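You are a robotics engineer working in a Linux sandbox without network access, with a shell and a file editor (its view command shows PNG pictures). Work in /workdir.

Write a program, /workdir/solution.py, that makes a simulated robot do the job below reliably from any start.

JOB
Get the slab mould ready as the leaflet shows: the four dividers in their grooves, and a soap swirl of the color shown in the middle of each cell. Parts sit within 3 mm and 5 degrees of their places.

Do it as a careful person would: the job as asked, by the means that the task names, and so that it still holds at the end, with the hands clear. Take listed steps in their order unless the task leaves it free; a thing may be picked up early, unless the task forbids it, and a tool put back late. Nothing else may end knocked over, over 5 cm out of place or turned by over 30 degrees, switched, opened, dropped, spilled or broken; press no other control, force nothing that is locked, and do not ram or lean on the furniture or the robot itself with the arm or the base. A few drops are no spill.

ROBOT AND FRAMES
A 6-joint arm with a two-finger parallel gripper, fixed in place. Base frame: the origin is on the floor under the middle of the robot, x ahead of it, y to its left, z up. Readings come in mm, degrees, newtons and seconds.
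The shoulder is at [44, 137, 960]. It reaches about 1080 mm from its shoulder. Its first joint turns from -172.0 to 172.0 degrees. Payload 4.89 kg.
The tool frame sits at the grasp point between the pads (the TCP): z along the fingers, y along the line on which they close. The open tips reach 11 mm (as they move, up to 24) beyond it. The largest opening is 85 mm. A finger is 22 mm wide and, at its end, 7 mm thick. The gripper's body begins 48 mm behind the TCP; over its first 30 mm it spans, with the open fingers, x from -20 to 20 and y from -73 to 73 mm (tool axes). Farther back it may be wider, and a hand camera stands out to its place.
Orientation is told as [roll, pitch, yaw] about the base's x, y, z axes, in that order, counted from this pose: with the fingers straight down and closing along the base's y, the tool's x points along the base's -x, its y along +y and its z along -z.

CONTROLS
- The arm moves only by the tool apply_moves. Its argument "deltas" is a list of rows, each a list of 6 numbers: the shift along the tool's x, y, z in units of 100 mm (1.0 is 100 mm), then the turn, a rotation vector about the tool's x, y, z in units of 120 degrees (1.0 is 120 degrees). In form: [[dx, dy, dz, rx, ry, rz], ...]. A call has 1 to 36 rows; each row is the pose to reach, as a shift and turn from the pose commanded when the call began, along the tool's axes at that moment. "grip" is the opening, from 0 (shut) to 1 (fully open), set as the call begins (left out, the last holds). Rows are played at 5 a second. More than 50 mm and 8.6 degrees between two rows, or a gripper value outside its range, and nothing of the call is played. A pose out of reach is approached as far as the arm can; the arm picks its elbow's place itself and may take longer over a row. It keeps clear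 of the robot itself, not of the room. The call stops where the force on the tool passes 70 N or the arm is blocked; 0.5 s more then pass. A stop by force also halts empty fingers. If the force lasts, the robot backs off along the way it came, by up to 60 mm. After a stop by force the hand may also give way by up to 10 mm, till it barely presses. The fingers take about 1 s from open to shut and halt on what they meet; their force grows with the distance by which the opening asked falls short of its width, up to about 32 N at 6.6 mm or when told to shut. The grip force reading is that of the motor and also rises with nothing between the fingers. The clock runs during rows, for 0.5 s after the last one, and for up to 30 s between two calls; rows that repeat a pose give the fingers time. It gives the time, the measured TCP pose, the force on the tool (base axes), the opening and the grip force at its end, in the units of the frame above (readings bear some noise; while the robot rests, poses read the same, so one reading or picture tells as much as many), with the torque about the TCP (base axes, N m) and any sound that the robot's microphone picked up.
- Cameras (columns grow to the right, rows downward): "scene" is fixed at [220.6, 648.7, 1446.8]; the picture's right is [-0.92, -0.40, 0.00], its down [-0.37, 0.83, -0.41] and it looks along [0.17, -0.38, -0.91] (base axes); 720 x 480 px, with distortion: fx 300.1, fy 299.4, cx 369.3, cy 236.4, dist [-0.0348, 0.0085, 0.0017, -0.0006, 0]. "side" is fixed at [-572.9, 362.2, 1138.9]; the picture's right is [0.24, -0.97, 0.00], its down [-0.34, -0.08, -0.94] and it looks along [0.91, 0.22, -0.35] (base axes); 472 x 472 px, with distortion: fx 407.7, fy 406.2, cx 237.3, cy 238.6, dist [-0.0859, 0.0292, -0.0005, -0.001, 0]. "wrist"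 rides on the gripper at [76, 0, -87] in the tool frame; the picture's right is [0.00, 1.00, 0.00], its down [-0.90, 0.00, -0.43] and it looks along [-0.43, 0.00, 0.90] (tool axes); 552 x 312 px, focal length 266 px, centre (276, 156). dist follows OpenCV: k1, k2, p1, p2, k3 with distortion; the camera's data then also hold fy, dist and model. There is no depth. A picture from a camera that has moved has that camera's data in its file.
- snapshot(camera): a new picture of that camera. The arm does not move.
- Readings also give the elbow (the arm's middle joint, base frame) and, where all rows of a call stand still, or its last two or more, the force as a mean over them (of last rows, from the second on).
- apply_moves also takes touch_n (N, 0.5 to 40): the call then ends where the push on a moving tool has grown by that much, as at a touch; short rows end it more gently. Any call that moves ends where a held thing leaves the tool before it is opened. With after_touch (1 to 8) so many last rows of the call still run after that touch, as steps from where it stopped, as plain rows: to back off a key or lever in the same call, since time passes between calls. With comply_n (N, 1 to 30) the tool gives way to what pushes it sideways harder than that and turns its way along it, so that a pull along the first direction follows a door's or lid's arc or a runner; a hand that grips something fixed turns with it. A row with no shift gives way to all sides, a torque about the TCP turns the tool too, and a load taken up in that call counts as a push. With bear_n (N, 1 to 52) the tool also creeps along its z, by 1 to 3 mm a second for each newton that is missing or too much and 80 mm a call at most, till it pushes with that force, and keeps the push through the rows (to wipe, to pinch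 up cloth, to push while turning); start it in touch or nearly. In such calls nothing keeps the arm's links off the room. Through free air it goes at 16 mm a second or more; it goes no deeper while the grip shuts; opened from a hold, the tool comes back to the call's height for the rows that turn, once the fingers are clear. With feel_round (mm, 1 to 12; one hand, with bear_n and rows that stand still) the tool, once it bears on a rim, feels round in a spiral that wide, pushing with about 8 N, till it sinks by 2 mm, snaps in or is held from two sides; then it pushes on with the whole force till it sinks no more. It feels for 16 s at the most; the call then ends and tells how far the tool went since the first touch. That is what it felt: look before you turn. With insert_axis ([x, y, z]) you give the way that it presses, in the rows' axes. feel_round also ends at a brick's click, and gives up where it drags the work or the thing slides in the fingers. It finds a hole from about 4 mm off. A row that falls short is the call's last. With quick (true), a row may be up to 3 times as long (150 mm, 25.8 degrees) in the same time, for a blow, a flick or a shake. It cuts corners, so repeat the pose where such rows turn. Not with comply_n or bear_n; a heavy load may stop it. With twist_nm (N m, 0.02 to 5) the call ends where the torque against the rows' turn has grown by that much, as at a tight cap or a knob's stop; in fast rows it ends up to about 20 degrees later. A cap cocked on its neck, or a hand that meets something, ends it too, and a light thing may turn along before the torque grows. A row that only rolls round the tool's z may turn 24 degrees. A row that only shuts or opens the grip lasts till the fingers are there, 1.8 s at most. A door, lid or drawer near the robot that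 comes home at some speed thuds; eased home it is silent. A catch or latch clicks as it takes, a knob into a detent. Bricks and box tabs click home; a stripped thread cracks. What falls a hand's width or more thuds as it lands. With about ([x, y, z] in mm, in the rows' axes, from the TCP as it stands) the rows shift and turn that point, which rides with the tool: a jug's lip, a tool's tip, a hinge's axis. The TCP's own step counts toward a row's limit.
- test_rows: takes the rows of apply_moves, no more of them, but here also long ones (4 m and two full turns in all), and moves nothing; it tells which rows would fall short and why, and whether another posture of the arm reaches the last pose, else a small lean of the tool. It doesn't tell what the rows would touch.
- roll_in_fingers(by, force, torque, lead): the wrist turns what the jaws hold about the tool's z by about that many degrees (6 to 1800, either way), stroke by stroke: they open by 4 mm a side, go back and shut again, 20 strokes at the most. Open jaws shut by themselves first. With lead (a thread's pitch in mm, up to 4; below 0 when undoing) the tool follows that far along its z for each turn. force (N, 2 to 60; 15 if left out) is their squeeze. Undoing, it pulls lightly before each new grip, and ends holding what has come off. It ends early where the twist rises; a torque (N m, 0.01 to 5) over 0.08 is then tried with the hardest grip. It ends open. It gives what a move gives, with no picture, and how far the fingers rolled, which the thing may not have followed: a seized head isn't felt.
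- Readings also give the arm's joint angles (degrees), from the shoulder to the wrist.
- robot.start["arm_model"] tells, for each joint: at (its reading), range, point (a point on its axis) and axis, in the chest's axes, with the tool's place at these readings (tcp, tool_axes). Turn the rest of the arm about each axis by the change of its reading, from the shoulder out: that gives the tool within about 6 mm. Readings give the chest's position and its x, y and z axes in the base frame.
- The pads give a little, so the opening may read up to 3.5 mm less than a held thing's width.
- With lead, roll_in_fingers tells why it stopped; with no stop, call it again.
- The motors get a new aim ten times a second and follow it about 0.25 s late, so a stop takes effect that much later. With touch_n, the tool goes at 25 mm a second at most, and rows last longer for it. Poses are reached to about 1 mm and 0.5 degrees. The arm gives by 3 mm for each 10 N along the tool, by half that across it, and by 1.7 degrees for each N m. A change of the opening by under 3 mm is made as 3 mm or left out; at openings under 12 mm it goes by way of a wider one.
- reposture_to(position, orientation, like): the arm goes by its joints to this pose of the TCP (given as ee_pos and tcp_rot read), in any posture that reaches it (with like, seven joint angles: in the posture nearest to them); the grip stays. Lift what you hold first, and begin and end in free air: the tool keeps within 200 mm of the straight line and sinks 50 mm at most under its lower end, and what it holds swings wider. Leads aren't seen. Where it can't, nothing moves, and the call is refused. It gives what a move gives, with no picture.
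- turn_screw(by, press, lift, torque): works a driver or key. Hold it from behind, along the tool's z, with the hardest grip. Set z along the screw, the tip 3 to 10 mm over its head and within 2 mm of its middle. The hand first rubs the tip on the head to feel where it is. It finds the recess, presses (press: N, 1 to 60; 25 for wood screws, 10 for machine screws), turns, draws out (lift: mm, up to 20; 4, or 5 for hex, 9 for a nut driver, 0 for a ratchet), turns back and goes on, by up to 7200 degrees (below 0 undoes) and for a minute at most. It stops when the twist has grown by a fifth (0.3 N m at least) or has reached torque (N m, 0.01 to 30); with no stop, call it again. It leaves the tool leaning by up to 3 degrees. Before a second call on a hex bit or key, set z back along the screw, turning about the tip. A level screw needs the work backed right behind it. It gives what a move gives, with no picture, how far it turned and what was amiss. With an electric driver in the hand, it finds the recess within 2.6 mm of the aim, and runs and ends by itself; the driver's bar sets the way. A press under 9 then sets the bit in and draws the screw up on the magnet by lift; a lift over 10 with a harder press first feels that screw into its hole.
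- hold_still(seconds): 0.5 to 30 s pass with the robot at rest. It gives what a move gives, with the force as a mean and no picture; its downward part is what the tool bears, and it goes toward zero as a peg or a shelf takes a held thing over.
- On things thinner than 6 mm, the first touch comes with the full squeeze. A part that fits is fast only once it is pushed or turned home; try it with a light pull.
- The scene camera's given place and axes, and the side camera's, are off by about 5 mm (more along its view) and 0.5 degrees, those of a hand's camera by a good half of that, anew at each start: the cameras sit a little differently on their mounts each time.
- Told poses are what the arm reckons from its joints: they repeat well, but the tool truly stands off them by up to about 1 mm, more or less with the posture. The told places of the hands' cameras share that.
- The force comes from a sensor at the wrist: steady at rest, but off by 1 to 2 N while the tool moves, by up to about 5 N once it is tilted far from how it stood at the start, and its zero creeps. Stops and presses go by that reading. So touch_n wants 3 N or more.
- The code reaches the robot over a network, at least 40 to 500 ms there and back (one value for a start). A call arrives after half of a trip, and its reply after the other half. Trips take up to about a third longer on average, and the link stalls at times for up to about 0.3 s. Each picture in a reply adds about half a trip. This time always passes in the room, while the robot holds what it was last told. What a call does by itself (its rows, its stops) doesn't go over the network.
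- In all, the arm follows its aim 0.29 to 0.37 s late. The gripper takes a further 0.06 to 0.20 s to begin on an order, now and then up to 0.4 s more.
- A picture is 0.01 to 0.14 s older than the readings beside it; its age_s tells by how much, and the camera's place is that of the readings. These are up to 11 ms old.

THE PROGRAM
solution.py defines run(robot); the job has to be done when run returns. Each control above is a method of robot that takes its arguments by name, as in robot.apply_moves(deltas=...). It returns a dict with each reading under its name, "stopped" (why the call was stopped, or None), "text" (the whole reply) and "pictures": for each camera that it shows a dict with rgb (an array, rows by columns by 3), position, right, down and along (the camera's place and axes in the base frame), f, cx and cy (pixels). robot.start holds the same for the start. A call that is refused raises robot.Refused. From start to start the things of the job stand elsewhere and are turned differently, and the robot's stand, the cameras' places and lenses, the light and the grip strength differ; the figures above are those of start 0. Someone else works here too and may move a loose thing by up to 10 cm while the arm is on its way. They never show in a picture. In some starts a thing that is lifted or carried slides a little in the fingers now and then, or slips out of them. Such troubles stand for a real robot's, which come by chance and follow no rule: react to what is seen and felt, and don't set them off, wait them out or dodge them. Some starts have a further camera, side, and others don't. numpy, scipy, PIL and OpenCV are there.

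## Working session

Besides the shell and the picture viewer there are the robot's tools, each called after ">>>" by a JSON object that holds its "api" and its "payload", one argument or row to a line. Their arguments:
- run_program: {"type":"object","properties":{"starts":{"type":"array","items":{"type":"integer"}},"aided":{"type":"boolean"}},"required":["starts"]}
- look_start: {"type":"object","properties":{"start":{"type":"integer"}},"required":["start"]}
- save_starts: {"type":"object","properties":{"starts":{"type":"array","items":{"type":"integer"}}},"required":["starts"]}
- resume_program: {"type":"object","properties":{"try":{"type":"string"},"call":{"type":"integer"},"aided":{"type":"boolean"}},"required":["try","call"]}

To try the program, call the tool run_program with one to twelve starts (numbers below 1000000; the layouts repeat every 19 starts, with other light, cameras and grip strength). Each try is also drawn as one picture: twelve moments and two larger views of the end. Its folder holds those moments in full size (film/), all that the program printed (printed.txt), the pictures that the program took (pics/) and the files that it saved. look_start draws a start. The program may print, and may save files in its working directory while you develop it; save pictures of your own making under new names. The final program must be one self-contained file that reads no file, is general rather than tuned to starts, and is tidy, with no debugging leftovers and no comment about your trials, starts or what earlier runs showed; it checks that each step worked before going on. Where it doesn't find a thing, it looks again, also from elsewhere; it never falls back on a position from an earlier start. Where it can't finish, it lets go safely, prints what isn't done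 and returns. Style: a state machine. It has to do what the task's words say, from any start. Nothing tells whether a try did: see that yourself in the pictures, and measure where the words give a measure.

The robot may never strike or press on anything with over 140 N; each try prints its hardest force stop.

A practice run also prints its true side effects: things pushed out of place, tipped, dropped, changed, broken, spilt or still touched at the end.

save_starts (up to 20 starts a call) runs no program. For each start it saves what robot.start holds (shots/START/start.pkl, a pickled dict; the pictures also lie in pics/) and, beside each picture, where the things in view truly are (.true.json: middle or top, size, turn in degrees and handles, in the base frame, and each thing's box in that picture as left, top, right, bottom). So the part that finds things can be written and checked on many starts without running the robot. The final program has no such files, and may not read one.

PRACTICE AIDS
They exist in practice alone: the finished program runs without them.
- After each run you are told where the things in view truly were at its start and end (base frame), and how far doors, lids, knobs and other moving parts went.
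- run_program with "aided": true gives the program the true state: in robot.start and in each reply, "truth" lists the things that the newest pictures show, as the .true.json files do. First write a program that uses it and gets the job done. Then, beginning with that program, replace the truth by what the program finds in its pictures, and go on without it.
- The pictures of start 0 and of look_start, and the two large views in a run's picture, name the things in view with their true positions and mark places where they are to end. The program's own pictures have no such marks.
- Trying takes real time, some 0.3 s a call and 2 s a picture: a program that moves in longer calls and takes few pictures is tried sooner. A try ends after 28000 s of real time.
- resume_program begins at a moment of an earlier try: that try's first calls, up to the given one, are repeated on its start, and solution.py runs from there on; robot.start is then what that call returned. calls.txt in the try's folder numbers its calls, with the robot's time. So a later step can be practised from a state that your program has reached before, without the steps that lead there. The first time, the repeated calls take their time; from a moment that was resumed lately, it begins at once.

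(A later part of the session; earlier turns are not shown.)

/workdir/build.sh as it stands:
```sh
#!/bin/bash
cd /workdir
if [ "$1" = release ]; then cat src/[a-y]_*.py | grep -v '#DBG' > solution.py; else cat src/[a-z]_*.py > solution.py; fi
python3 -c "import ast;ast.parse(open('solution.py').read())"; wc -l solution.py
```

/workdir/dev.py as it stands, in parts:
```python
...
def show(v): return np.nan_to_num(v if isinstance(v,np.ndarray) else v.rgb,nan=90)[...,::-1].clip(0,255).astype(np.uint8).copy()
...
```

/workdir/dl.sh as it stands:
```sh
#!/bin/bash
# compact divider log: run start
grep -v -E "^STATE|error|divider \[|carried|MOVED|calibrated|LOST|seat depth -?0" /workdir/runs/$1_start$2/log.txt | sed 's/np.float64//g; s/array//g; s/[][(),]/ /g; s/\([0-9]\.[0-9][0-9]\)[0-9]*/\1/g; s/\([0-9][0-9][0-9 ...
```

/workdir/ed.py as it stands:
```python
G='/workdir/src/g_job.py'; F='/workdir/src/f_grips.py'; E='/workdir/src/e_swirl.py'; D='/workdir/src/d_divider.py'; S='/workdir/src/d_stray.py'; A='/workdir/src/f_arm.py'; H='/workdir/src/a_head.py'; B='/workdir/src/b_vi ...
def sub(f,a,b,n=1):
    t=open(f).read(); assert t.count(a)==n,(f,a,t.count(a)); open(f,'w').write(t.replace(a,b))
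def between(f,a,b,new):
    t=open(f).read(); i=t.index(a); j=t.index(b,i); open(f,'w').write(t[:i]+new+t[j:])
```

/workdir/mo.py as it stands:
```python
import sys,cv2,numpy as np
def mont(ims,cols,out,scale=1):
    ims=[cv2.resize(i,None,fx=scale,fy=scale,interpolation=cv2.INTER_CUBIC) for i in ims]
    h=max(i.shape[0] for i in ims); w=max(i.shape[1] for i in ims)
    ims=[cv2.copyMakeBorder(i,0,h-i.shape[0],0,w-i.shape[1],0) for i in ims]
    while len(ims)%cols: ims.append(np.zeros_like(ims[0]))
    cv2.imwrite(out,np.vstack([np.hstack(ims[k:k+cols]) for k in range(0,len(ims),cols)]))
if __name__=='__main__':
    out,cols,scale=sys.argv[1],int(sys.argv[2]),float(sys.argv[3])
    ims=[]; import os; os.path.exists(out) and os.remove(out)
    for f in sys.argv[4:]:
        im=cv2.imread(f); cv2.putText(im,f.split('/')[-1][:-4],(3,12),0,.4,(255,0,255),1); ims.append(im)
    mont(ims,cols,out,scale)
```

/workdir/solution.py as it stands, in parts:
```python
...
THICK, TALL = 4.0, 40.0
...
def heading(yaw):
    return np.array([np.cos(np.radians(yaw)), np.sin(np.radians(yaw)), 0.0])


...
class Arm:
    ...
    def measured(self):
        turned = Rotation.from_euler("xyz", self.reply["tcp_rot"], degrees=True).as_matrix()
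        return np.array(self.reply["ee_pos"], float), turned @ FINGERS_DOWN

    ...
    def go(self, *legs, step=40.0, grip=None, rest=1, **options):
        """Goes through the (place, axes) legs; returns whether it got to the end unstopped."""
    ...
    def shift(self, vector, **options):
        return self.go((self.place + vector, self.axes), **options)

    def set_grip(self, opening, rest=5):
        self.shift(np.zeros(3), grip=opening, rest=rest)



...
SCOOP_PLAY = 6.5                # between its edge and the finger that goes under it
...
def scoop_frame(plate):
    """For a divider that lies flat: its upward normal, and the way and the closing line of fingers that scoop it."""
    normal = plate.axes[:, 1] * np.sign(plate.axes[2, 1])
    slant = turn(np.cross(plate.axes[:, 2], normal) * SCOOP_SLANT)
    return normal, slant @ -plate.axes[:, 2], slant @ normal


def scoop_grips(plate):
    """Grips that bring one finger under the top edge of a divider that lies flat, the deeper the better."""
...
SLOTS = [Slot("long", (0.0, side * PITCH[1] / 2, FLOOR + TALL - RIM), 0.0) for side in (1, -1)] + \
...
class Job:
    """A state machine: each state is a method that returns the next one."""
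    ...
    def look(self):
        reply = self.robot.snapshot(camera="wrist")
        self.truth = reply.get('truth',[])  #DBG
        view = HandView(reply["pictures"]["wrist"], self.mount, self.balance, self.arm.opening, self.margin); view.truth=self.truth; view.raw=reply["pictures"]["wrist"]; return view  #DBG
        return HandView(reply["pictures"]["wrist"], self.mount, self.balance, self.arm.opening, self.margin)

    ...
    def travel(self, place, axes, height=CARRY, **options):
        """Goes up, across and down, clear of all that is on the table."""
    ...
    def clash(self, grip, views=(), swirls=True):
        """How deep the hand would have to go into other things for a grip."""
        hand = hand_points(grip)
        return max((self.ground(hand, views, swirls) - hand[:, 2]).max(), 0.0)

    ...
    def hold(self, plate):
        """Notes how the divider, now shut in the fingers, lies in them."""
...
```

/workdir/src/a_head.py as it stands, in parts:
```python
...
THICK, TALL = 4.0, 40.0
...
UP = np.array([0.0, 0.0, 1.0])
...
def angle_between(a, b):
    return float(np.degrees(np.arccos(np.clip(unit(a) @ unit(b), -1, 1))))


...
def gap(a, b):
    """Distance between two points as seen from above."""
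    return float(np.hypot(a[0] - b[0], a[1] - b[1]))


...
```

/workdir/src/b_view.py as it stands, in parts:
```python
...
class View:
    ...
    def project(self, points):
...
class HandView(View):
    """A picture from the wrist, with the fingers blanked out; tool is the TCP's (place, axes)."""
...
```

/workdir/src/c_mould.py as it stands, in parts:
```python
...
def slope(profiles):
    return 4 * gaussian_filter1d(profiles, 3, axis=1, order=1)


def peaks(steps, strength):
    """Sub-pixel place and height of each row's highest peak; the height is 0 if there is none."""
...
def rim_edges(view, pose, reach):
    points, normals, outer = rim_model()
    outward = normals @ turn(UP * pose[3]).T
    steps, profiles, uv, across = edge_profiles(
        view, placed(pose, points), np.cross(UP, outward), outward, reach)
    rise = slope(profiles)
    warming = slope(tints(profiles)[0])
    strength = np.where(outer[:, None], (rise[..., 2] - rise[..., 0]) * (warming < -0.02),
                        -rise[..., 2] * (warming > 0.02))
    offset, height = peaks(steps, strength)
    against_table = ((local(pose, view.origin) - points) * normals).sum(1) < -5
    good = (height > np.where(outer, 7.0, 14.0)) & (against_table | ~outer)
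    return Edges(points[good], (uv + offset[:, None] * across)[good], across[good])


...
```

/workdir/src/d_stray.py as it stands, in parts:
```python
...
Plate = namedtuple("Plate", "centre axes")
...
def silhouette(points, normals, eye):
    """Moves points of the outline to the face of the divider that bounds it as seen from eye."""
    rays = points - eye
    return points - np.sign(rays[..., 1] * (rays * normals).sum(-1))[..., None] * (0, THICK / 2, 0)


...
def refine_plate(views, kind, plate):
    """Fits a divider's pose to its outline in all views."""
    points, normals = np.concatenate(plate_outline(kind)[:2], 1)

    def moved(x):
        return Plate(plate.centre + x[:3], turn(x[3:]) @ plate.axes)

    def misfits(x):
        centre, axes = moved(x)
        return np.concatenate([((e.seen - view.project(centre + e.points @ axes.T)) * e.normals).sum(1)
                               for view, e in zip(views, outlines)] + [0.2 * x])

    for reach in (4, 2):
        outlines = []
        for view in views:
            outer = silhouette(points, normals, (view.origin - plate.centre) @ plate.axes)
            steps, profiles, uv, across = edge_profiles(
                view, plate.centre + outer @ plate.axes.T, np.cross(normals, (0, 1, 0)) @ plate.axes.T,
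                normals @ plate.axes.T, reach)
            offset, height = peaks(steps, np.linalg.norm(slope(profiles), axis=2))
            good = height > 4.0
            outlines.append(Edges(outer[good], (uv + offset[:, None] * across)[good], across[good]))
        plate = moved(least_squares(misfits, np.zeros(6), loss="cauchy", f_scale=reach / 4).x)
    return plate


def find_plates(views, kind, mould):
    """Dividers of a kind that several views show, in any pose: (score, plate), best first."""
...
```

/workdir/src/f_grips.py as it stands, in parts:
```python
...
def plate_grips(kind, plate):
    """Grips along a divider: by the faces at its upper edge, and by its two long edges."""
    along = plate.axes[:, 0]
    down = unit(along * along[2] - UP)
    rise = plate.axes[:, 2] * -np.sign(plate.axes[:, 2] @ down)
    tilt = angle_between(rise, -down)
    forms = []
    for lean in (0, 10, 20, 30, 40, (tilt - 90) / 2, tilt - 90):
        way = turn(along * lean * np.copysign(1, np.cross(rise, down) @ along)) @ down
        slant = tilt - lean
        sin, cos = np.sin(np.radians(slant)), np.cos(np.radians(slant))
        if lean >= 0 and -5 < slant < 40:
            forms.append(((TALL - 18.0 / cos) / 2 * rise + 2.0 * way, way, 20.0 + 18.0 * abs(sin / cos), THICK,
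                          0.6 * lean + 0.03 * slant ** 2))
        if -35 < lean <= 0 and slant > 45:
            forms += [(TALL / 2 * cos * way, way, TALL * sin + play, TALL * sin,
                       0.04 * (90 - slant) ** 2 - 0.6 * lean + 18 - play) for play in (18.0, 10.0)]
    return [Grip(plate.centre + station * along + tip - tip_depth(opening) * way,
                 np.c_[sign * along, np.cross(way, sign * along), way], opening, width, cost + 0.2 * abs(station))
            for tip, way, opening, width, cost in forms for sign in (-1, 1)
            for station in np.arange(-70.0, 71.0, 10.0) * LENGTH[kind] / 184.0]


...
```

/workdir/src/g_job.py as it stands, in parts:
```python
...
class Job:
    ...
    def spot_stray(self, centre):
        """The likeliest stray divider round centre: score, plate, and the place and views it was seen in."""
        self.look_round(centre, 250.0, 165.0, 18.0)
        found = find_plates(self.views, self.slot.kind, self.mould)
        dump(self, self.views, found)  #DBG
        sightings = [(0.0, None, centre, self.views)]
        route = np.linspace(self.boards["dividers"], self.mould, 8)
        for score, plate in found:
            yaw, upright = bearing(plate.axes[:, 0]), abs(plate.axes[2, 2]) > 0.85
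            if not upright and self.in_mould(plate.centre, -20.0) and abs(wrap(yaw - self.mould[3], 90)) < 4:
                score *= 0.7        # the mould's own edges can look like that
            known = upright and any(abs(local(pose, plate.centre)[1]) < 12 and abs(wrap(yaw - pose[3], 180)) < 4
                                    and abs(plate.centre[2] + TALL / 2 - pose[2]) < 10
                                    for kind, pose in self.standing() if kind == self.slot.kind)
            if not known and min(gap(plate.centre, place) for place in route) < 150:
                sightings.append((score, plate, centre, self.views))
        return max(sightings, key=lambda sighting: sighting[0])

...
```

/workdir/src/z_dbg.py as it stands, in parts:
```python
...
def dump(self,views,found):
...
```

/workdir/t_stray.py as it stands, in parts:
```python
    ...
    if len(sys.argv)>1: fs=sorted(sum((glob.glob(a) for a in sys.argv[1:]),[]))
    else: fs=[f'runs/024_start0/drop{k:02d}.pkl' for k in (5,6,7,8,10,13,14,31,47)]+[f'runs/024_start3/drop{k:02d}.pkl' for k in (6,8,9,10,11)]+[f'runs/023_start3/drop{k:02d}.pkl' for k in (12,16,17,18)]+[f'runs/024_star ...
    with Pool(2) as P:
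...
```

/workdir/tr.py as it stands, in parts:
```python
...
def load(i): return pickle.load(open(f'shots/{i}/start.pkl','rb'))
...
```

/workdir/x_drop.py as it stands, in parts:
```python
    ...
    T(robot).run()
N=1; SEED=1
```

>>> {"api": "run_program", "payload": {
  "starts": [3,8],
  "aided": true
}}

```text
start 3: the program ran to its end; ended at 1227 s after 456 calls; force stops 0; side effects: none; picture: runs/025_start3/film.png
truly, at the start (base frame, mm): slab mould middle [269.0, 629.0, 758.0], turned -81.0 degrees; long divider middle [-20.0, 649.0, 766.0], turned 99.0 degrees; short divider middle [-119.0, 634.0, 766.0], turned 99.0 degrees; long divider middle [29.0, 657.0, 766.0], turned 99.0 degrees; short divider middle [-69.0, 641.0, 766.0], turned 99.0 degrees; red soap swirl middle [537.0, 580.0, 757.0], turned -93.0 degrees; yellow soap swirl middle [538.0, 647.0, 757.0], turned -46.0 degrees; green soap swirl middle [545.0, 729.0, 757.0], turned 1.0 degrees; yellow soap swirl middle [611.0, 643.0, 757.0], turned 48.0 degrees; green soap swirl middle [617.0, 725.0, 757.0], turned 95.0 degrees; red soap swirl middle [604.0, 569.0, 757.0], turned 142.0 degrees; green soap swirl middle [679.0, 720.0, 757.0], turned -171.0 degrees; red soap swirl middle [671.0, 566.0, 757.0], turned -124.0 degrees; yellow soap swirl middle [680.0, 644.0, 757.0], turned -77.0 degrees
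truly, at the end (base frame, mm): slab mould middle [269.0, 629.0, 758.0], turned -81.0 degrees; long divider middle [239.0, 625.0, 771.0], turned 99.0 degrees; short divider middle [276.0, 593.0, 771.0], turned 10.0 degrees; long divider middle [299.0, 635.0, 771.0], turned 99.0 degrees; short divider middle [263.0, 666.0, 771.0], turned 9.0 degrees; red soap swirl middle [537.0, 580.0, 757.0], turned -93.0 degrees; yellow soap swirl middle [538.0, 647.0, 757.0], turned -46.0 degrees; green soap swirl middle [545.0, 729.0, 757.0], turned 1.0 degrees; yellow soap swirl middle [611.0, 643.0, 757.0], turned 48.0 degrees; green soap swirl middle [617.0, 725.0, 757.0], turned 95.0 degrees; red soap swirl middle [604.0, 569.0, 757.0], turned 142.0 degrees; green soap swirl middle [679.0, 720.0, 757.0], turned -171.0 degrees; red soap swirl middle [671.0, 566.0, 757.0], turned -124.0 degrees; yellow soap swirl middle [680.0, 644.0, 757.0], turned -77.0 degrees; swirl board middle [609.0, 647.0, 743.0], turned -3.0 degrees; slab mould leaflet middle [268.0, 1032.0, 873.0], turned -5.0 degrees

start 8: the program ran to its end; ended at 1024 s after 396 calls; force stops 0; side effects: none; picture: runs/025_start8/film.png
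truly, at the start (base frame, mm): slab mould middle [341.0, 633.0, 758.0], turned -179.0 degrees; long divider middle [42.0, 580.0, 766.0], turned 81.0 degrees; short divider middle [-57.0, 596.0, 766.0], turned 81.0 degrees; long divider middle [92.0, 572.0, 766.0], turned 81.0 degrees; short divider middle [-7.0, 588.0, 766.0], turned 81.0 degrees; red soap swirl middle [582.0, 489.0, 757.0], turned -86.0 degrees; yellow soap swirl middle [574.0, 556.0, 757.0], turned -39.0 degrees; green soap swirl middle [532.0, 632.0, 757.0], turned 77.0 degrees; yellow soap swirl middle [647.0, 561.0, 757.0], turned 55.0 degrees; green soap swirl middle [642.0, 643.0, 757.0], turned 102.0 degrees; red soap swirl middle [650.0, 487.0, 757.0], turned 149.0 degrees; green soap swirl middle [704.0, 647.0, 757.0], turned -164.0 degrees; red soap swirl middle [717.0, 492.0, 757.0], turned -117.0 degrees; yellow soap swirl middle [715.0, 571.0, 757.0], turned -70.0 degrees; divider board middle [18.0, 584.0, 749.0], turned -9.0 degrees
truly, at the end (base frame, mm): slab mould middle [341.0, 633.0, 758.0], turned -179.0 degrees; long divider middle [341.0, 603.0, 771.0], turned 1.0 degrees; short divider middle [304.0, 633.0, 771.0], turned -90.0 degrees; long divider middle [340.0, 663.0, 771.0], turned 1.0 degrees; short divider middle [377.0, 634.0, 771.0], turned 91.0 degrees; red soap swirl middle [582.0, 489.0, 757.0], turned -86.0 degrees; yellow soap swirl middle [574.0, 556.0, 757.0], turned -39.0 degrees; green soap swirl middle [532.0, 632.0, 757.0], turned 77.0 degrees; yellow soap swirl middle [647.0, 561.0, 757.0], turned 55.0 degrees; green soap swirl middle [642.0, 643.0, 757.0], turned 102.0 degrees; red soap swirl middle [650.0, 487.0, 757.0], turned 149.0 degrees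; green soap swirl middle [704.0, 647.0, 757.0], turned -164.0 degrees; red soap swirl middle [717.0, 492.0, 757.0], turned -117.0 degrees; yellow soap swirl middle [715.0, 571.0, 757.0], turned -70.0 degrees; slab mould leaflet middle [323.0, 963.0, 873.0], turned 13.0 degrees; swirl board middle [645.0, 565.0, 743.0], turned 4.0 degrees
```

```bash
cd /workdir; for s in 3 8; do echo == $s; ./dl.sh 025 $s | grep -v "astride.* 786 " | cut -c1-80 | head -70; done
```

```text
== 3
DROP lay long
 laid -0.1 -0. 13.3 3.9 45.0
 plates 0 | 0.79 258 625 779 e=0.9 tilt 89/90
 scoop 28 259 612 789 51.3 8.7 0. 9.6 0.0
 shut 3.9 -0.3 -1. 0.2 
 stood -0. 0.1 10.5 
 astride 365 644 816 99.4 364 643 816 99.3 
RECOVERED after 1 seeks
DROP wall long 19.8 -107 48.7 
 plates 1 | 0.60 299 634 771 e=0.9 tilt 1/0 | 0.55 -20. 649 767 e=1.3 tilt 1/0
 plates 2 | 0.54 -20. 649 766 e=0.7 tilt 0/0
 pick 1 -19.7 648 798 0.1 0. 0. 98.9 20.14 4.0 0.00 0.0
 reached 6.9
 shut 3.9
 stood -0. -0. -0.5 
 astride 172 612 817 99.3 172 612 817 99.2 
RECOVERED after 1 seeks
DROP lay short
 laid -0. -0. 12.7 3.9 45.0
 plates 3 | 0.67 258 627 794 e=2.1 tilt 84/90 | 0.35 339 639 785 x | 0.31 341 62
 plates 4 | 0.66 257 627 795 e=1.8 tilt 85/90 | 0.33 335 663 773 x | 0.29 331 73
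 plates 5 | 0.37 -117 633 771 e=5.6 tilt 8/0 | 0.28 -118 633 760 e=6.2 tilt 6/0
 scoop 20 270 621 799 51.4 7.7 0. 8.6 0.0
 shut 3.9 -0.6 -0.9 -1. 
 stood -0.1 0. 8.8 
 astride 249 745 817 9.3 247 746 817 9.6 
RECOVERED after 1 seeks
DROP wall short -24.4 -110 37.3 
 plates 6 | 0.62 154 633 760 e=2.4 tilt 16/22
 pick 154 158 623 792 -0.1 -0. 0. 99.3 25.11 4.0 9.54 8.6
 shove 0 167 523 768 -0.2 1. 0. 0
 shoved -10.8 65.2 -0.2 
 plates 7 | 0.56 138 640 748 e=6.3 tilt 97/90 | 0.40 263 664 771 e=1.0 tilt 180/
 plates 8 | 0.54 140 641 743 e=1.5 tilt 96/90
 scoop 4186 149 667 751 -9.6 56.7 0. 99.5 69.90
 pick 700 143 621 760 -0.2 -0. 0. 99.6 57.81 39.81 5.22 36.0
 drag 140 641 744 -39.8 3.8 0. -0.6
 plates 9 | 0.67 99. 645 745 e=3.8 tilt 97/90 | 0.40 321 641 789 x | 0.38 141 64
 scoop 3306 108 670 753 -11.2 58.2 0. 100 54.20
 pick 7 100 645 764 -1.4 3.4 0. 100 57.91 39.91 2.71 0.0
 reached -0.9
 shut 0.0
 plates 10 | 0.71 83. 643 743 e=1.7 tilt 98/90
 scoop 3561 92.9 669 751 -9.2 58.9 0. 98.7 58.47
 pick 9 85.2 643 763 -1.3 7.5 0. 98.8 58.0 40.0 4.58 1.5
 reached -2.2
 shut 0.0
 plates 11 | 0.68 64. 640 744 e=2.3 tilt 88/90 | 0.42 324 626 790 x
 scoop 2337 73.3 630 749 26.5 49.5 0. 84. 38.36
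 pick 26 64.4 640 763 -0.4 -0.1 0. 98.5 57.98 39.98 0.12 2.6
 reached -3.6
 shut 0.0
 plates 12 | 0.68 87. 645 744 e=2.5 tilt 97/90 | 0.52 76. 704 744 x
 scoop 3445 97. 667 751 -10.8 58.2 0. 100 56.59
 pick 15 93.3 615 762 -0.9 3.5 0. 100 57.92 39.92 8.67 1.6
 reached -2.0
 shut 0.0
 plates 13 | 0.73 70. 643 744 e=1.8 tilt 97/90
 scoop 3387 80.1 632 748 26.6 57.2 0. 82. 55.85
 pick 15 67.9 672 763 -1.1 6.4 0. 99.2 58.0 40.0 9.92 0.4
 reached -1.4
 shut 0.0
 plates 14 | 0.66 53. 640 744 e=2.0 tilt 96/90 | 0.30 265 668 768 e=5.2 tilt 4/0
 scoop 2617 66.4 642 751 -9.4 56.9 0. 99. 43.14
 pick 8 54.7 640 763 -1.2 5.6 0. 99.2 58.0 40.0 3.41 0.1
 reached -0.6
 shut 0.0
 plates 15 | 0.72 35. 637 744 e=1.9 tilt 98/90
 scoop 1609 49. 639 751 -9.3 58.8 0. 98.7 26.34
 pick 9 37.6 637 763 -1.4 7.4 0. 98.8 58.0 40.0 4.50 1.1
== 8
DROP lay long
 travel stopped stopped in row 13: the held thing left the tool; the commanded p
 plates 0 | 0.77 287 595 771 e=1.1 tilt 91/92
 scoop 1173 267 570 785 0. -52.3 0. 90. 18.49
 pick 3 287 597 789 -8.9 1.9 0. 78. 57.99 39.99 0.06 0.0
 reached 6.9
 shut 39.5
 laid -0. -0. 0.4 39.5 0.0
 plates 1 | 0.78 339 621 779 e=0.6 tilt 91/90 | 0.10 341 561 777 x | 0.07 340 60
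 scoop 25 326 620 788 0.5 -52. 0. 90.6 0.0
 shut 4.2 -0.6 -1.6 1.2 
 stood 0. 0. -15. 
 plates 2 | 0.76 348 659 769 e=0.9 tilt 78/84
 plates 3 | 0.75 348 661 769 e=1.0 tilt 84/84
 scoop 633 336 666 779 -12.7 -48.7 0. 52.6 9.93
 pick 4 346 659 786 5.4 -4.6 0. 49.2 57.75 39.75 1.60 0.0
 reached 7.1
 shut 39.5
 laid 0. 0. 2.2 39.5 0.0
 plates 4 | 0.78 340 622 779 e=0.8 tilt 90/90
 scoop 25 327 621 788 0.3 -52. 0. 90.2 0.0
 shut 4.2 -0.4 -2.4 0.7 
 stood 0. -0. 9.5 
 astride 338 730 816 0.6 337 730 816 0.8 
RECOVERED after 4 seeks
DROP wall long -127 20.5 46.9 
 plates 5 | 0.55 339 663 770 e=1.2 tilt 0/0 | 0.53 211 652 757 e=2.7 tilt 8/0
 pick 193 212 640 789 -0.2 -0. 0. 91.5 22.41 4.0 4.21 10.9
 shove 6 206 520 765 -0. 1. 0. 6
 shoved -1.8 65.7 0.1 
 plates 6 | 0.58 339 663 770 e=1.3 tilt 1/0 | 0.55 214 717 759 e=1.3 tilt 1/0
 pick 8 214 753 791 0.5 -0. 0. 89.4 20.05 4.0 7.37 0.0
 reached 7.1
 shut 4.2
 straightened 4.2
 stood 0. -0. -0.5 
 astride 341 535 816 0.7 339 536 816 0.7 
RECOVERED after 2 seeks
DROP lay short
 laid 0. -0.1 12.7 4.2 45.0
 plates 7 | 0.67 340 622 795 e=2.0 tilt 91/90 | 0.34 334 704 783 x | 0.33 350 70
 plates 8 | 0.68 339 621 794 e=1.4 tilt 95/90 | 0.36 503 916 775 x | 0.33 311 55
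 plates 9 | 0.40 -55. 595 774 e=8.6 tilt 12/0 | 0.28 -94. 606 765 x | 0.27 119 8
 plates 10 | 0.29 -54. 595 773 e=7.5 tilt 6/0 | 0.28 151 612 757 x | 0.23 -100 6
 scoop 16 331 633 799 1.6 -52. 0. 91.4 0.0
 shut 4.2 -0.4 -1.3 0. 
 stood -0. -0. 4.5 
 astride 452 634 819 90.7 451 633 819 90.5 
RECOVERED after 1 seeks
 seat depth 2.5 -1.4 0.2 0.6 4.2
 stood 0. -0. 2.2 
 astride 458 634 817 90.8 457 635 817 90.9 
DROP wall short -131 -19. 40.5 
 plates 11 | 0.59 210 613 757 e=3.6 tilt 12/15
 pick 215 212 583 789 -0.4 -0. 0. 90.6 23.69 4.0 10.03 11.7
 shove 4 204 502 765 -0. 1. 0. 4
 shoved -0.7 66.1 0. 
 plates 12 | 0.61 192 671 743 e=1.8 tilt 96/90 | 0.43 377 634 770 e=0.9 tilt 1/0
 scoop 3500 205 691 751 -1. 57.9 0. 89.8 57.51
 pick 694 192 621 761 -1. -0. 0. 90.4 57.78 39.78 11.39 35.2
 drag 191 671 745 -0.5 70. 0. -1.7
 plates 13 | 0.62 193 737 745 e=2.6 tilt 85/90 | 0.46 192 676 745 x | 0.38 357 5
 scoop 1322 204 757 755 -0.7 47.2 0. 91.1 21.22
 pick 12 192 747 762 0.2 0. 0. 91. 57.86 39.86 2.90 0.0
 reached 2.9
 shut 39.9
 laid -0. -0. -0.5 39.9 0.0
 plates 14 | 0.65 341 619 795 e=2.2 tilt 85/90 | 0.39 374 633 766 e=5.7 tilt 1/0
 plates 15 | 0.64 341 618 794 e=1.8 tilt 85/90 | 0.37 360 633 769 x | 0.36 375 6
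 plates 16 | 0.26 -97. 589 765 x | 0.25 -90. 624 766 x | 0.22 12. 433 754 x
```

```bash
cd /workdir; cat > t_ref.py <<'E'
from dev import *
def truthplate(t):
    return t
r=pickle.load(open('runs/025_start3/drop10.pkl','rb')); print([t for t in r['truth']][:2])
out=[]
for f in ('runs/025_start3/drop10.pkl','runs/025_start3/drop03.pkl'):
    r=pickle.load(open(f,'rb'))
    views=[HandView(p,r['mount'],r['balance'],0,4) for p in r['far']]
    p=find_plates(views,'short',r['mould'])[0][1]
    row=[]
    for v in views:
        c=v.project(p.centre).astype(int); im=cv2.copyMakeBorder(show(v),60,60,60,60,0)[c[1]+20:c[1]+100,c[0]+20:c[0]+100]
        row.append(cv2.resize(im,None,fx=4,fy=4,interpolation=cv2.INTER_CUBIC))
    out.append(np.hstack(row))
cv2.imwrite('v/show.png',np.vstack(out))
E
python3 t_ref.py
```

```text
[{'name': 'short divider', 'centre': [82.0, 644.0, 742.0], 'size': [184.0, 4.0, 40.0], 'yaw': 99.0, 'tilt': 90, 'foot_top_z': [740.0, 744.0]}, {'name': 'short divider', 'centre': [262.0, 665.0, 771.0], 'size': [184.0, 4.0, 40.0], 'yaw': 9.0, 'tilt': 0, 'foot_top_z': [751.0, 791.0]}]
```

View /workdir/v/show.png

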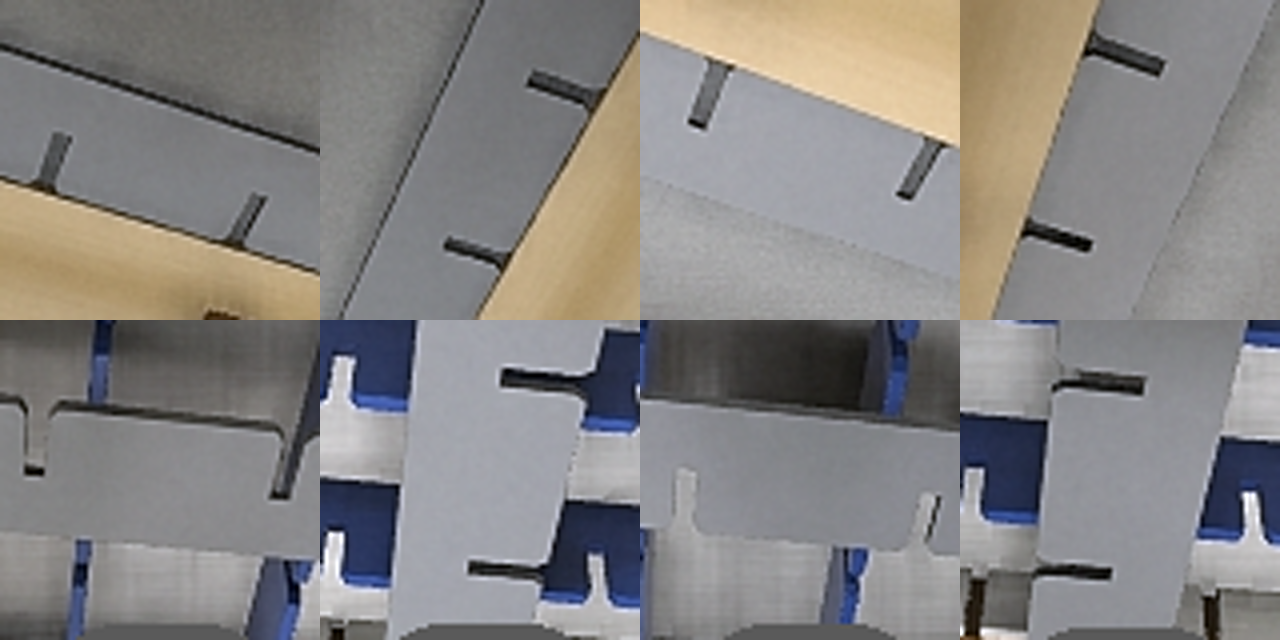

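```bash
cd /workdir; cat > t_ref.py <<'E'
from dev import *
from multiprocessing import Pool
import os
def one(f):
    r=pickle.load(open(f,'rb'))
    views=[HandView(p,r['mount'],r['balance'],0,4) for p in r['far']]
    T=[t for t in r['truth'] if t['name']==r['kind']+' divider' and t['tilt'] not in (0,1)]
    if not T: return None
    c=f[:-4]+'.plate'
    if not os.path.exists(c): pickle.dump([(s,tuple(p)) for s,p in find_plates(views,r['kind'],r['mould'])],open(c,'wb'))
    for sc,p in pickle.load(open(c,'rb')):
        p=Plate(*p); t=min(T,key=lambda t:np.linalg.norm(t['centre']-p.centre))
        if np.linalg.norm(t['centre']-p.centre)<10:
            q=refine_plate(views,r['kind'],p)
            return f[5:-4].replace('start','').replace('drop','')+' '+r['kind'][0],t['tilt'],[(a.centre[2]-t['centre'][2],gap(a.centre,t['centre']),angle_between(a.axes[:,2],UP)-t['tilt']) for a in (p,q)]
fs=[f'runs/025_start3/drop{k:02d}.pkl' for k in (0,3,4,6,7,8,9,10,11,12,13,14,15)]+[f'runs/025_start8/drop{k:02d}.pkl' for k in (0,2,3,5,7,8,11,12,13,14)]+[f'runs/024_start0/drop{k:02d}.pkl' for k in (0,5,6,10)]+[f'runs/024_start7/drop{k:02d}.pkl' for k in (0,6,9,11,13)]+[f'runs/024_start11/drop{k:02d}.pkl' for k in (8,10,12,15)]+[f'runs/023_start0/drop{k:02d}.pkl' for k in (1,4)]+['runs/023_start7/drop02.pkl','runs/024_start3/drop10.pkl']
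with Pool(2) as P: R=[r for r in P.map(one,fs) if r]
if len(sys.argv)>1:
  for n,t,e in R: print(n,t,np.round(e,0).astype(int).tolist())
print(np.sqrt(np.mean(np.square([e for _,_,e in R]),0)))
E
python3 t_ref.py; python3 - <<'E'
from ed import *
sub(S,"""            offset, height = peaks(steps, np.linalg.norm(slope(profiles), axis=2))
            good = height > 4.0
""","""            rise = slope(profiles)
            offset, height = peaks(steps, np.linalg.norm(rise, axis=2))
            good = height > 4.0
            # A narrow side is in shade: where it gets darker outward, the edge is that of the nearer face.
            darker = rise[np.arange(len(rise)), np.searchsorted(steps, offset)].sum(1) < 0
            outer[darker & (np.abs(normals @ plate.axes[2]) < 0.6), 1] = np.copysign(THICK / 2, eye[1])
""")
sub(S,"""            outer = silhouette(points, normals, (view.origin - plate.centre) @ plate.axes)
""","""            eye = (view.origin - plate.centre) @ plate.axes
            outer = silhouette(points, normals, eye)
""")
E
python3 t_ref.py 1
```

```text
[[1.81 1.1  4.77]
 [1.72 1.11 4.96]]
025_3/00 l 90 [[0, 1, -1], [0, 1, -1]]
025_3/03 s 90 [[1, 2, -6], [0, 1, -1]]
025_3/04 s 90 [[2, 1, -5], [0, 1, 0]]
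025_3/06 s 22 [[1, 2, -6], [1, 2, -6]]
025_3/07 s 90 [[6, 2, 7], [2, 0, 0]]
025_3/08 s 90 [[1, 1, 6], [0, 1, 1]]
025_3/09 s 90 [[3, 2, 7], [0, 1, 1]]
025_3/10 s 90 [[1, 1, 8], [1, 1, 5]]
025_3/11 s 90 [[2, 1, -2], [1, 1, 4]]
025_3/12 s 90 [[2, 1, 7], [2, 1, 7]]
025_3/13 s 90 [[2, 0, 7], [2, 0, 4]]
025_3/14 s 90 [[2, 1, 6], [1, 1, 4]]
025_3/15 s 90 [[2, 1, 8], [2, 1, 5]]
025_8/00 l 92 [[0, 1, -1], [-1, 1, -1]]
025_8/02 l 84 [[0, 1, -6], [-1, 0, -1]]
025_8/03 l 84 [[0, 1, 0], [0, 1, 0]]
025_8/07 s 90 [[2, 0, 1], [-1, 0, -1]]
025_8/08 s 90 [[1, 1, 5], [0, 1, 0]]
025_8/11 s 15 [[-3, 1, -3], [-2, 2, -6]]
025_8/12 s 90 [[1, 1, 6], [-1, 1, 0]]
025_8/13 s 90 [[3, 0, -5], [-1, 1, 0]]
025_8/14 s 90 [[2, 1, -5], [0, 1, 0]]
024_0/00 l 102 [[-1, 0, 1], [-1, 0, 1]]
024_0/05 s 90 [[1, 1, -3], [0, 0, 0]]
024_0/06 s 90 [[2, 1, 5], [0, 0, 0]]
024_0/10 s 11 [[-3, 1, 1], [-1, 1, 5]]
024_7/00 l 7 [[0, 1, 0], [0, 1, 0]]
024_7/06 s 86 [[0, 2, -4], [-1, 1, 1]]
024_7/09 s 90 [[0, 0, 5], [0, 1, 0]]
024_7/11 s 98 [[2, 1, 6], [0, 1, 0]]
024_7/13 s 90 [[0, 1, -4], [0, 1, 0]]
024_11/08 s 90 [[0, 1, -2], [0, 1, 0]]
024_11/10 s 90 [[2, 2, 5], [0, 2, -1]]
024_11/12 s 95 [[1, 0, -6], [0, 1, 0]]
024_11/15 s 90 [[1, 1, 6], [0, 1, 0]]
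023_0/01 l 78 [[1, 0, -5], [0, 0, 0]]
023_0/04 l 102 [[-1, 0, 1], [-1, 0, 1]]
023_7/02 l 114 [[0, 1, 0], [0, 1, 0]]
024_3/10 s 25 [[0, 0, -1], [-2, 1, -1]]
[[1.81 1.1  4.77]
 [0.9  1.02 2.49]]
```

```bash
cd /workdir; python3 - <<'E'
from ed import *
sub(F,"    for lean in (0, 10, 20, 30, 40, (tilt - 90) / 2, tilt - 90):","    for lean in [0, 10, 20, 30, 40] + [(tilt - 90) / 2, tilt - 90] * (tilt < 81):")
sub(G,"score *= 0.7  ","score *= 0.78 ")
E
head -22 runs/025_start3/log.txt | cut -c1-150; sed -n '28,45p' runs/025_start3/calls.txt
```

```text
STATE survey 0.0
STATE calibrate_camera 4.2
  calibrated [-0.9 -0.1 -4.7 -0.5  0.2 -0.1] [269.2 628.5 777.  -80.7] 0.27 [1.  1.  1.1]
STATE inspect 18.5
STATE fetch_divider 24.1
  divider [ 30.9 666.1 786.   98.6] [ 29.9 655.8 786.   99. ]
  astride [ 29.9 655.8 786.   99. ] [ 29.7 656.  786.   98.9]
STATE carry_divider 40.5
DROP lay long
STATE lay_divider 41.6
  laid [-0.1 -0.  13.3] 3.9 45.0
STATE seek_divider 54.5
  plates 0  | 0.79 [258. 625. 779.] e=0.9 tilt 89/90
STATE scoop_divider 71.5
  scoop 28 [259.8 612.6 789. ] [51.3  8.7  0.   9.6] 0.0
  shut 3.9 [-0.3 -1.   0.2]
STATE regrip_divider 99.9
  stood [-0.   0.1 10.5]
  astride [365.1 644.6 816.9  99.4] [364.7 643.9 816.9  99.3]
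STATE line_up_divider 121.6
RECOVERED after 1 seeks
  error [0.5 0.5] 0.17 [ 1. -1.  0.] 0.0 [-34.2   0.4   4.8] [(array([-34.5,   0.4,  24.4]), 0)]
28 52.6 s apply_moves
29 54.5 s apply_moves
30 59.5 s apply_moves
31 59.5 s snapshot
32 63.5 s apply_moves
33 63.5 s snapshot
34 67.5 s apply_moves
35 67.6 s snapshot
36 71.5 s apply_moves
37 71.6 s snapshot
38 87.3 s apply_moves
39 92.2 s apply_moves
40 94.9 s apply_moves
41 97.6 s apply_moves
42 99.9 s apply_moves
43 104.8 s apply_moves
44 104.9 s snapshot
45 111.4 s apply_moves
```

```bash
cd /workdir; cat > x_sc.py <<'E'

def run(robot):
    np.set_printoptions(precision=1,suppress=True,linewidth=170)
    J=Job(robot); arm=J.arm
    J.mould=np.array([269.2,628.5,777,-80.7]); J.mount=np.array([-0.9,-0.1,-4.7,-0.5,0.2,-0.1]); J.slot=SLOTS[0]
    def T(n):
        J.look(); p,a=arm.measured()
        for t in J.truth:
            if t['name']=='long divider' and t['centre'][0]>150: print(n,t['centre'],t['tilt'],t['foot_top_z'],'tool',((np.array(t['centre'])-p)@a).round(1),'tcp',p,arm.opening)
    al=heading(9.3); out=heading(-80.7)
    plate=Plate(np.array([257.5,625.5,779.]),np.c_[al,np.cross(out,al),out])
    grip=min(scoop_grips(plate),key=lambda g:g.cost+60*J.clash(g))
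    normal,way,across=scoop_frame(plate)
    J.travel(grip.place-40*way,grip.axes,grip=grip.opening); T('before')
    arm.go((grip.place,grip.axes),step=2.0,touch_n=5.0); T('in')
    arm.shift(SCOOP_PLAY*across,step=2.5); T('touch')
    arm.shift(6*normal,step=2.5); T('up6')
    arm.shift(7*normal,step=2.5); T('up13')
    arm.set_grip(28); T('28')
    arm.set_grip(16); T('16')
    arm.set_grip(0); T('0')
E
./build.sh; cat x_sc.py >> solution.py
```

```text
2050 solution.py
```

>>> {"api": "resume_program", "payload": {
  "try": "025_start3",
  "call": 37,
  "aided": true
}}

```text
start 3: the program ran to its end; ended at 96 s after 16 calls; force stops 0; side effects: sm long1 is still touched; picture: runs/026_start3/film.png
truly, at the start (base frame, mm): slab mould middle [269.0, 629.0, 758.0], turned -81.0 degrees; long divider middle [-20.0, 649.0, 766.0], turned 99.0 degrees; short divider middle [-119.0, 634.0, 766.0], turned 99.0 degrees; long divider middle [29.0, 657.0, 766.0], turned 99.0 degrees; short divider middle [-69.0, 641.0, 766.0], turned 99.0 degrees; red soap swirl middle [537.0, 580.0, 757.0], turned -93.0 degrees; yellow soap swirl middle [538.0, 647.0, 757.0], turned -46.0 degrees; green soap swirl middle [545.0, 729.0, 757.0], turned 1.0 degrees; yellow soap swirl middle [611.0, 643.0, 757.0], turned 48.0 degrees; green soap swirl middle [617.0, 725.0, 757.0], turned 95.0 degrees; red soap swirl middle [604.0, 569.0, 757.0], turned 142.0 degrees; green soap swirl middle [679.0, 720.0, 757.0], turned -171.0 degrees; red soap swirl middle [671.0, 566.0, 757.0], turned -124.0 degrees; yellow soap swirl middle [680.0, 644.0, 757.0], turned -77.0 degrees
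truly, at the end (base frame, mm): slab mould middle [269.0, 629.0, 758.0], turned -81.0 degrees; long divider middle [-20.0, 649.0, 766.0], turned 99.0 degrees; short divider middle [-119.0, 634.0, 766.0], turned 99.0 degrees; long divider middle [255.0, 638.0, 790.0], turned 9.0 degrees; short divider middle [-69.0, 641.0, 766.0], turned 99.0 degrees; red soap swirl middle [537.0, 580.0, 757.0], turned -93.0 degrees; yellow soap swirl middle [538.0, 647.0, 757.0], turned -46.0 degrees; green soap swirl middle [545.0, 729.0, 757.0], turned 1.0 degrees; yellow soap swirl middle [611.0, 643.0, 757.0], turned 48.0 degrees; green soap swirl middle [617.0, 725.0, 757.0], turned 95.0 degrees; red soap swirl middle [604.0, 569.0, 757.0], turned 142.0 degrees; green soap swirl middle [679.0, 720.0, 757.0], turned -171.0 degrees; red soap swirl middle [671.0, 566.0, 757.0], turned -124.0 degrees; yellow soap swirl middle [680.0, 644.0, 757.0], turned -77.0 degrees; divider board middle [-45.0, 645.0, 749.0], turned 9.0 degrees; swirl board middle [609.0, 647.0, 743.0], turned -3.0 degrees
before [257.0, 626.0, 779.0] 90 [777.0, 781.0] tool [-0.6  0.6 56.5] tcp [263.8 581.5 813.2] 40.0
in [257.0, 626.0, 779.0] 90 [777.0, 781.0] tool [-0.8  0.5 16.3] tcp [258.4 612.9 788.6] 40.0
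touch [257.0, 626.0, 779.0] 90 [777.0, 781.0] tool [-0.4 -5.8 16.4] tcp [258.2 616.7 793.7] 40.0
up6 [257.0, 627.0, 781.0] 84 [777.0, 785.0] tool [-0.4 -8.3 19.9] tcp [258.4 616.5 799.8] 40.0
up13 [257.0, 627.0, 784.0] 74 [777.0, 791.0] tool [ -0.4 -11.8  22.3] tcp [258.3 616.7 807. ] 40.0
28 [256.0, 632.0, 786.0] 69 [777.0, 795.0] tool [-0.3 -7.  25. ] tcp [258.3 616.7 806.9] 28.0
16 [256.0, 635.0, 788.0] 62 [777.0, 799.0] tool [-0.8 -3.6 26.2] tcp [258.3 616.7 806.9] 16.0
0 [255.0, 638.0, 790.0] 53 [777.0, 804.0] tool [-0.2 -0.4 27.6] tcp [258.3 616.7 807.2] 3.9
```

```bash
cd /workdir; python3 - <<'E'
from ed import *
between(G,"                edge = plate.centre + TALL / 2 * plate.axes[:, 2]\n                edge +=","                arm.shift(50.0 * UP, step=8.0)","""                middle = plate.centre + arm.place - grip.place + 11.0 * way     # it slides down as it tips up
                self.hold(Plate(middle, np.c_[along, np.cross(-way, along), -way]))
""")
E
sed -i 's/^N=1; SEED=1/N=1; SEED=2/' x_drop.py; ./build.sh; cat x_drop.py >> solution.py
```

```text
2049 solution.py
```

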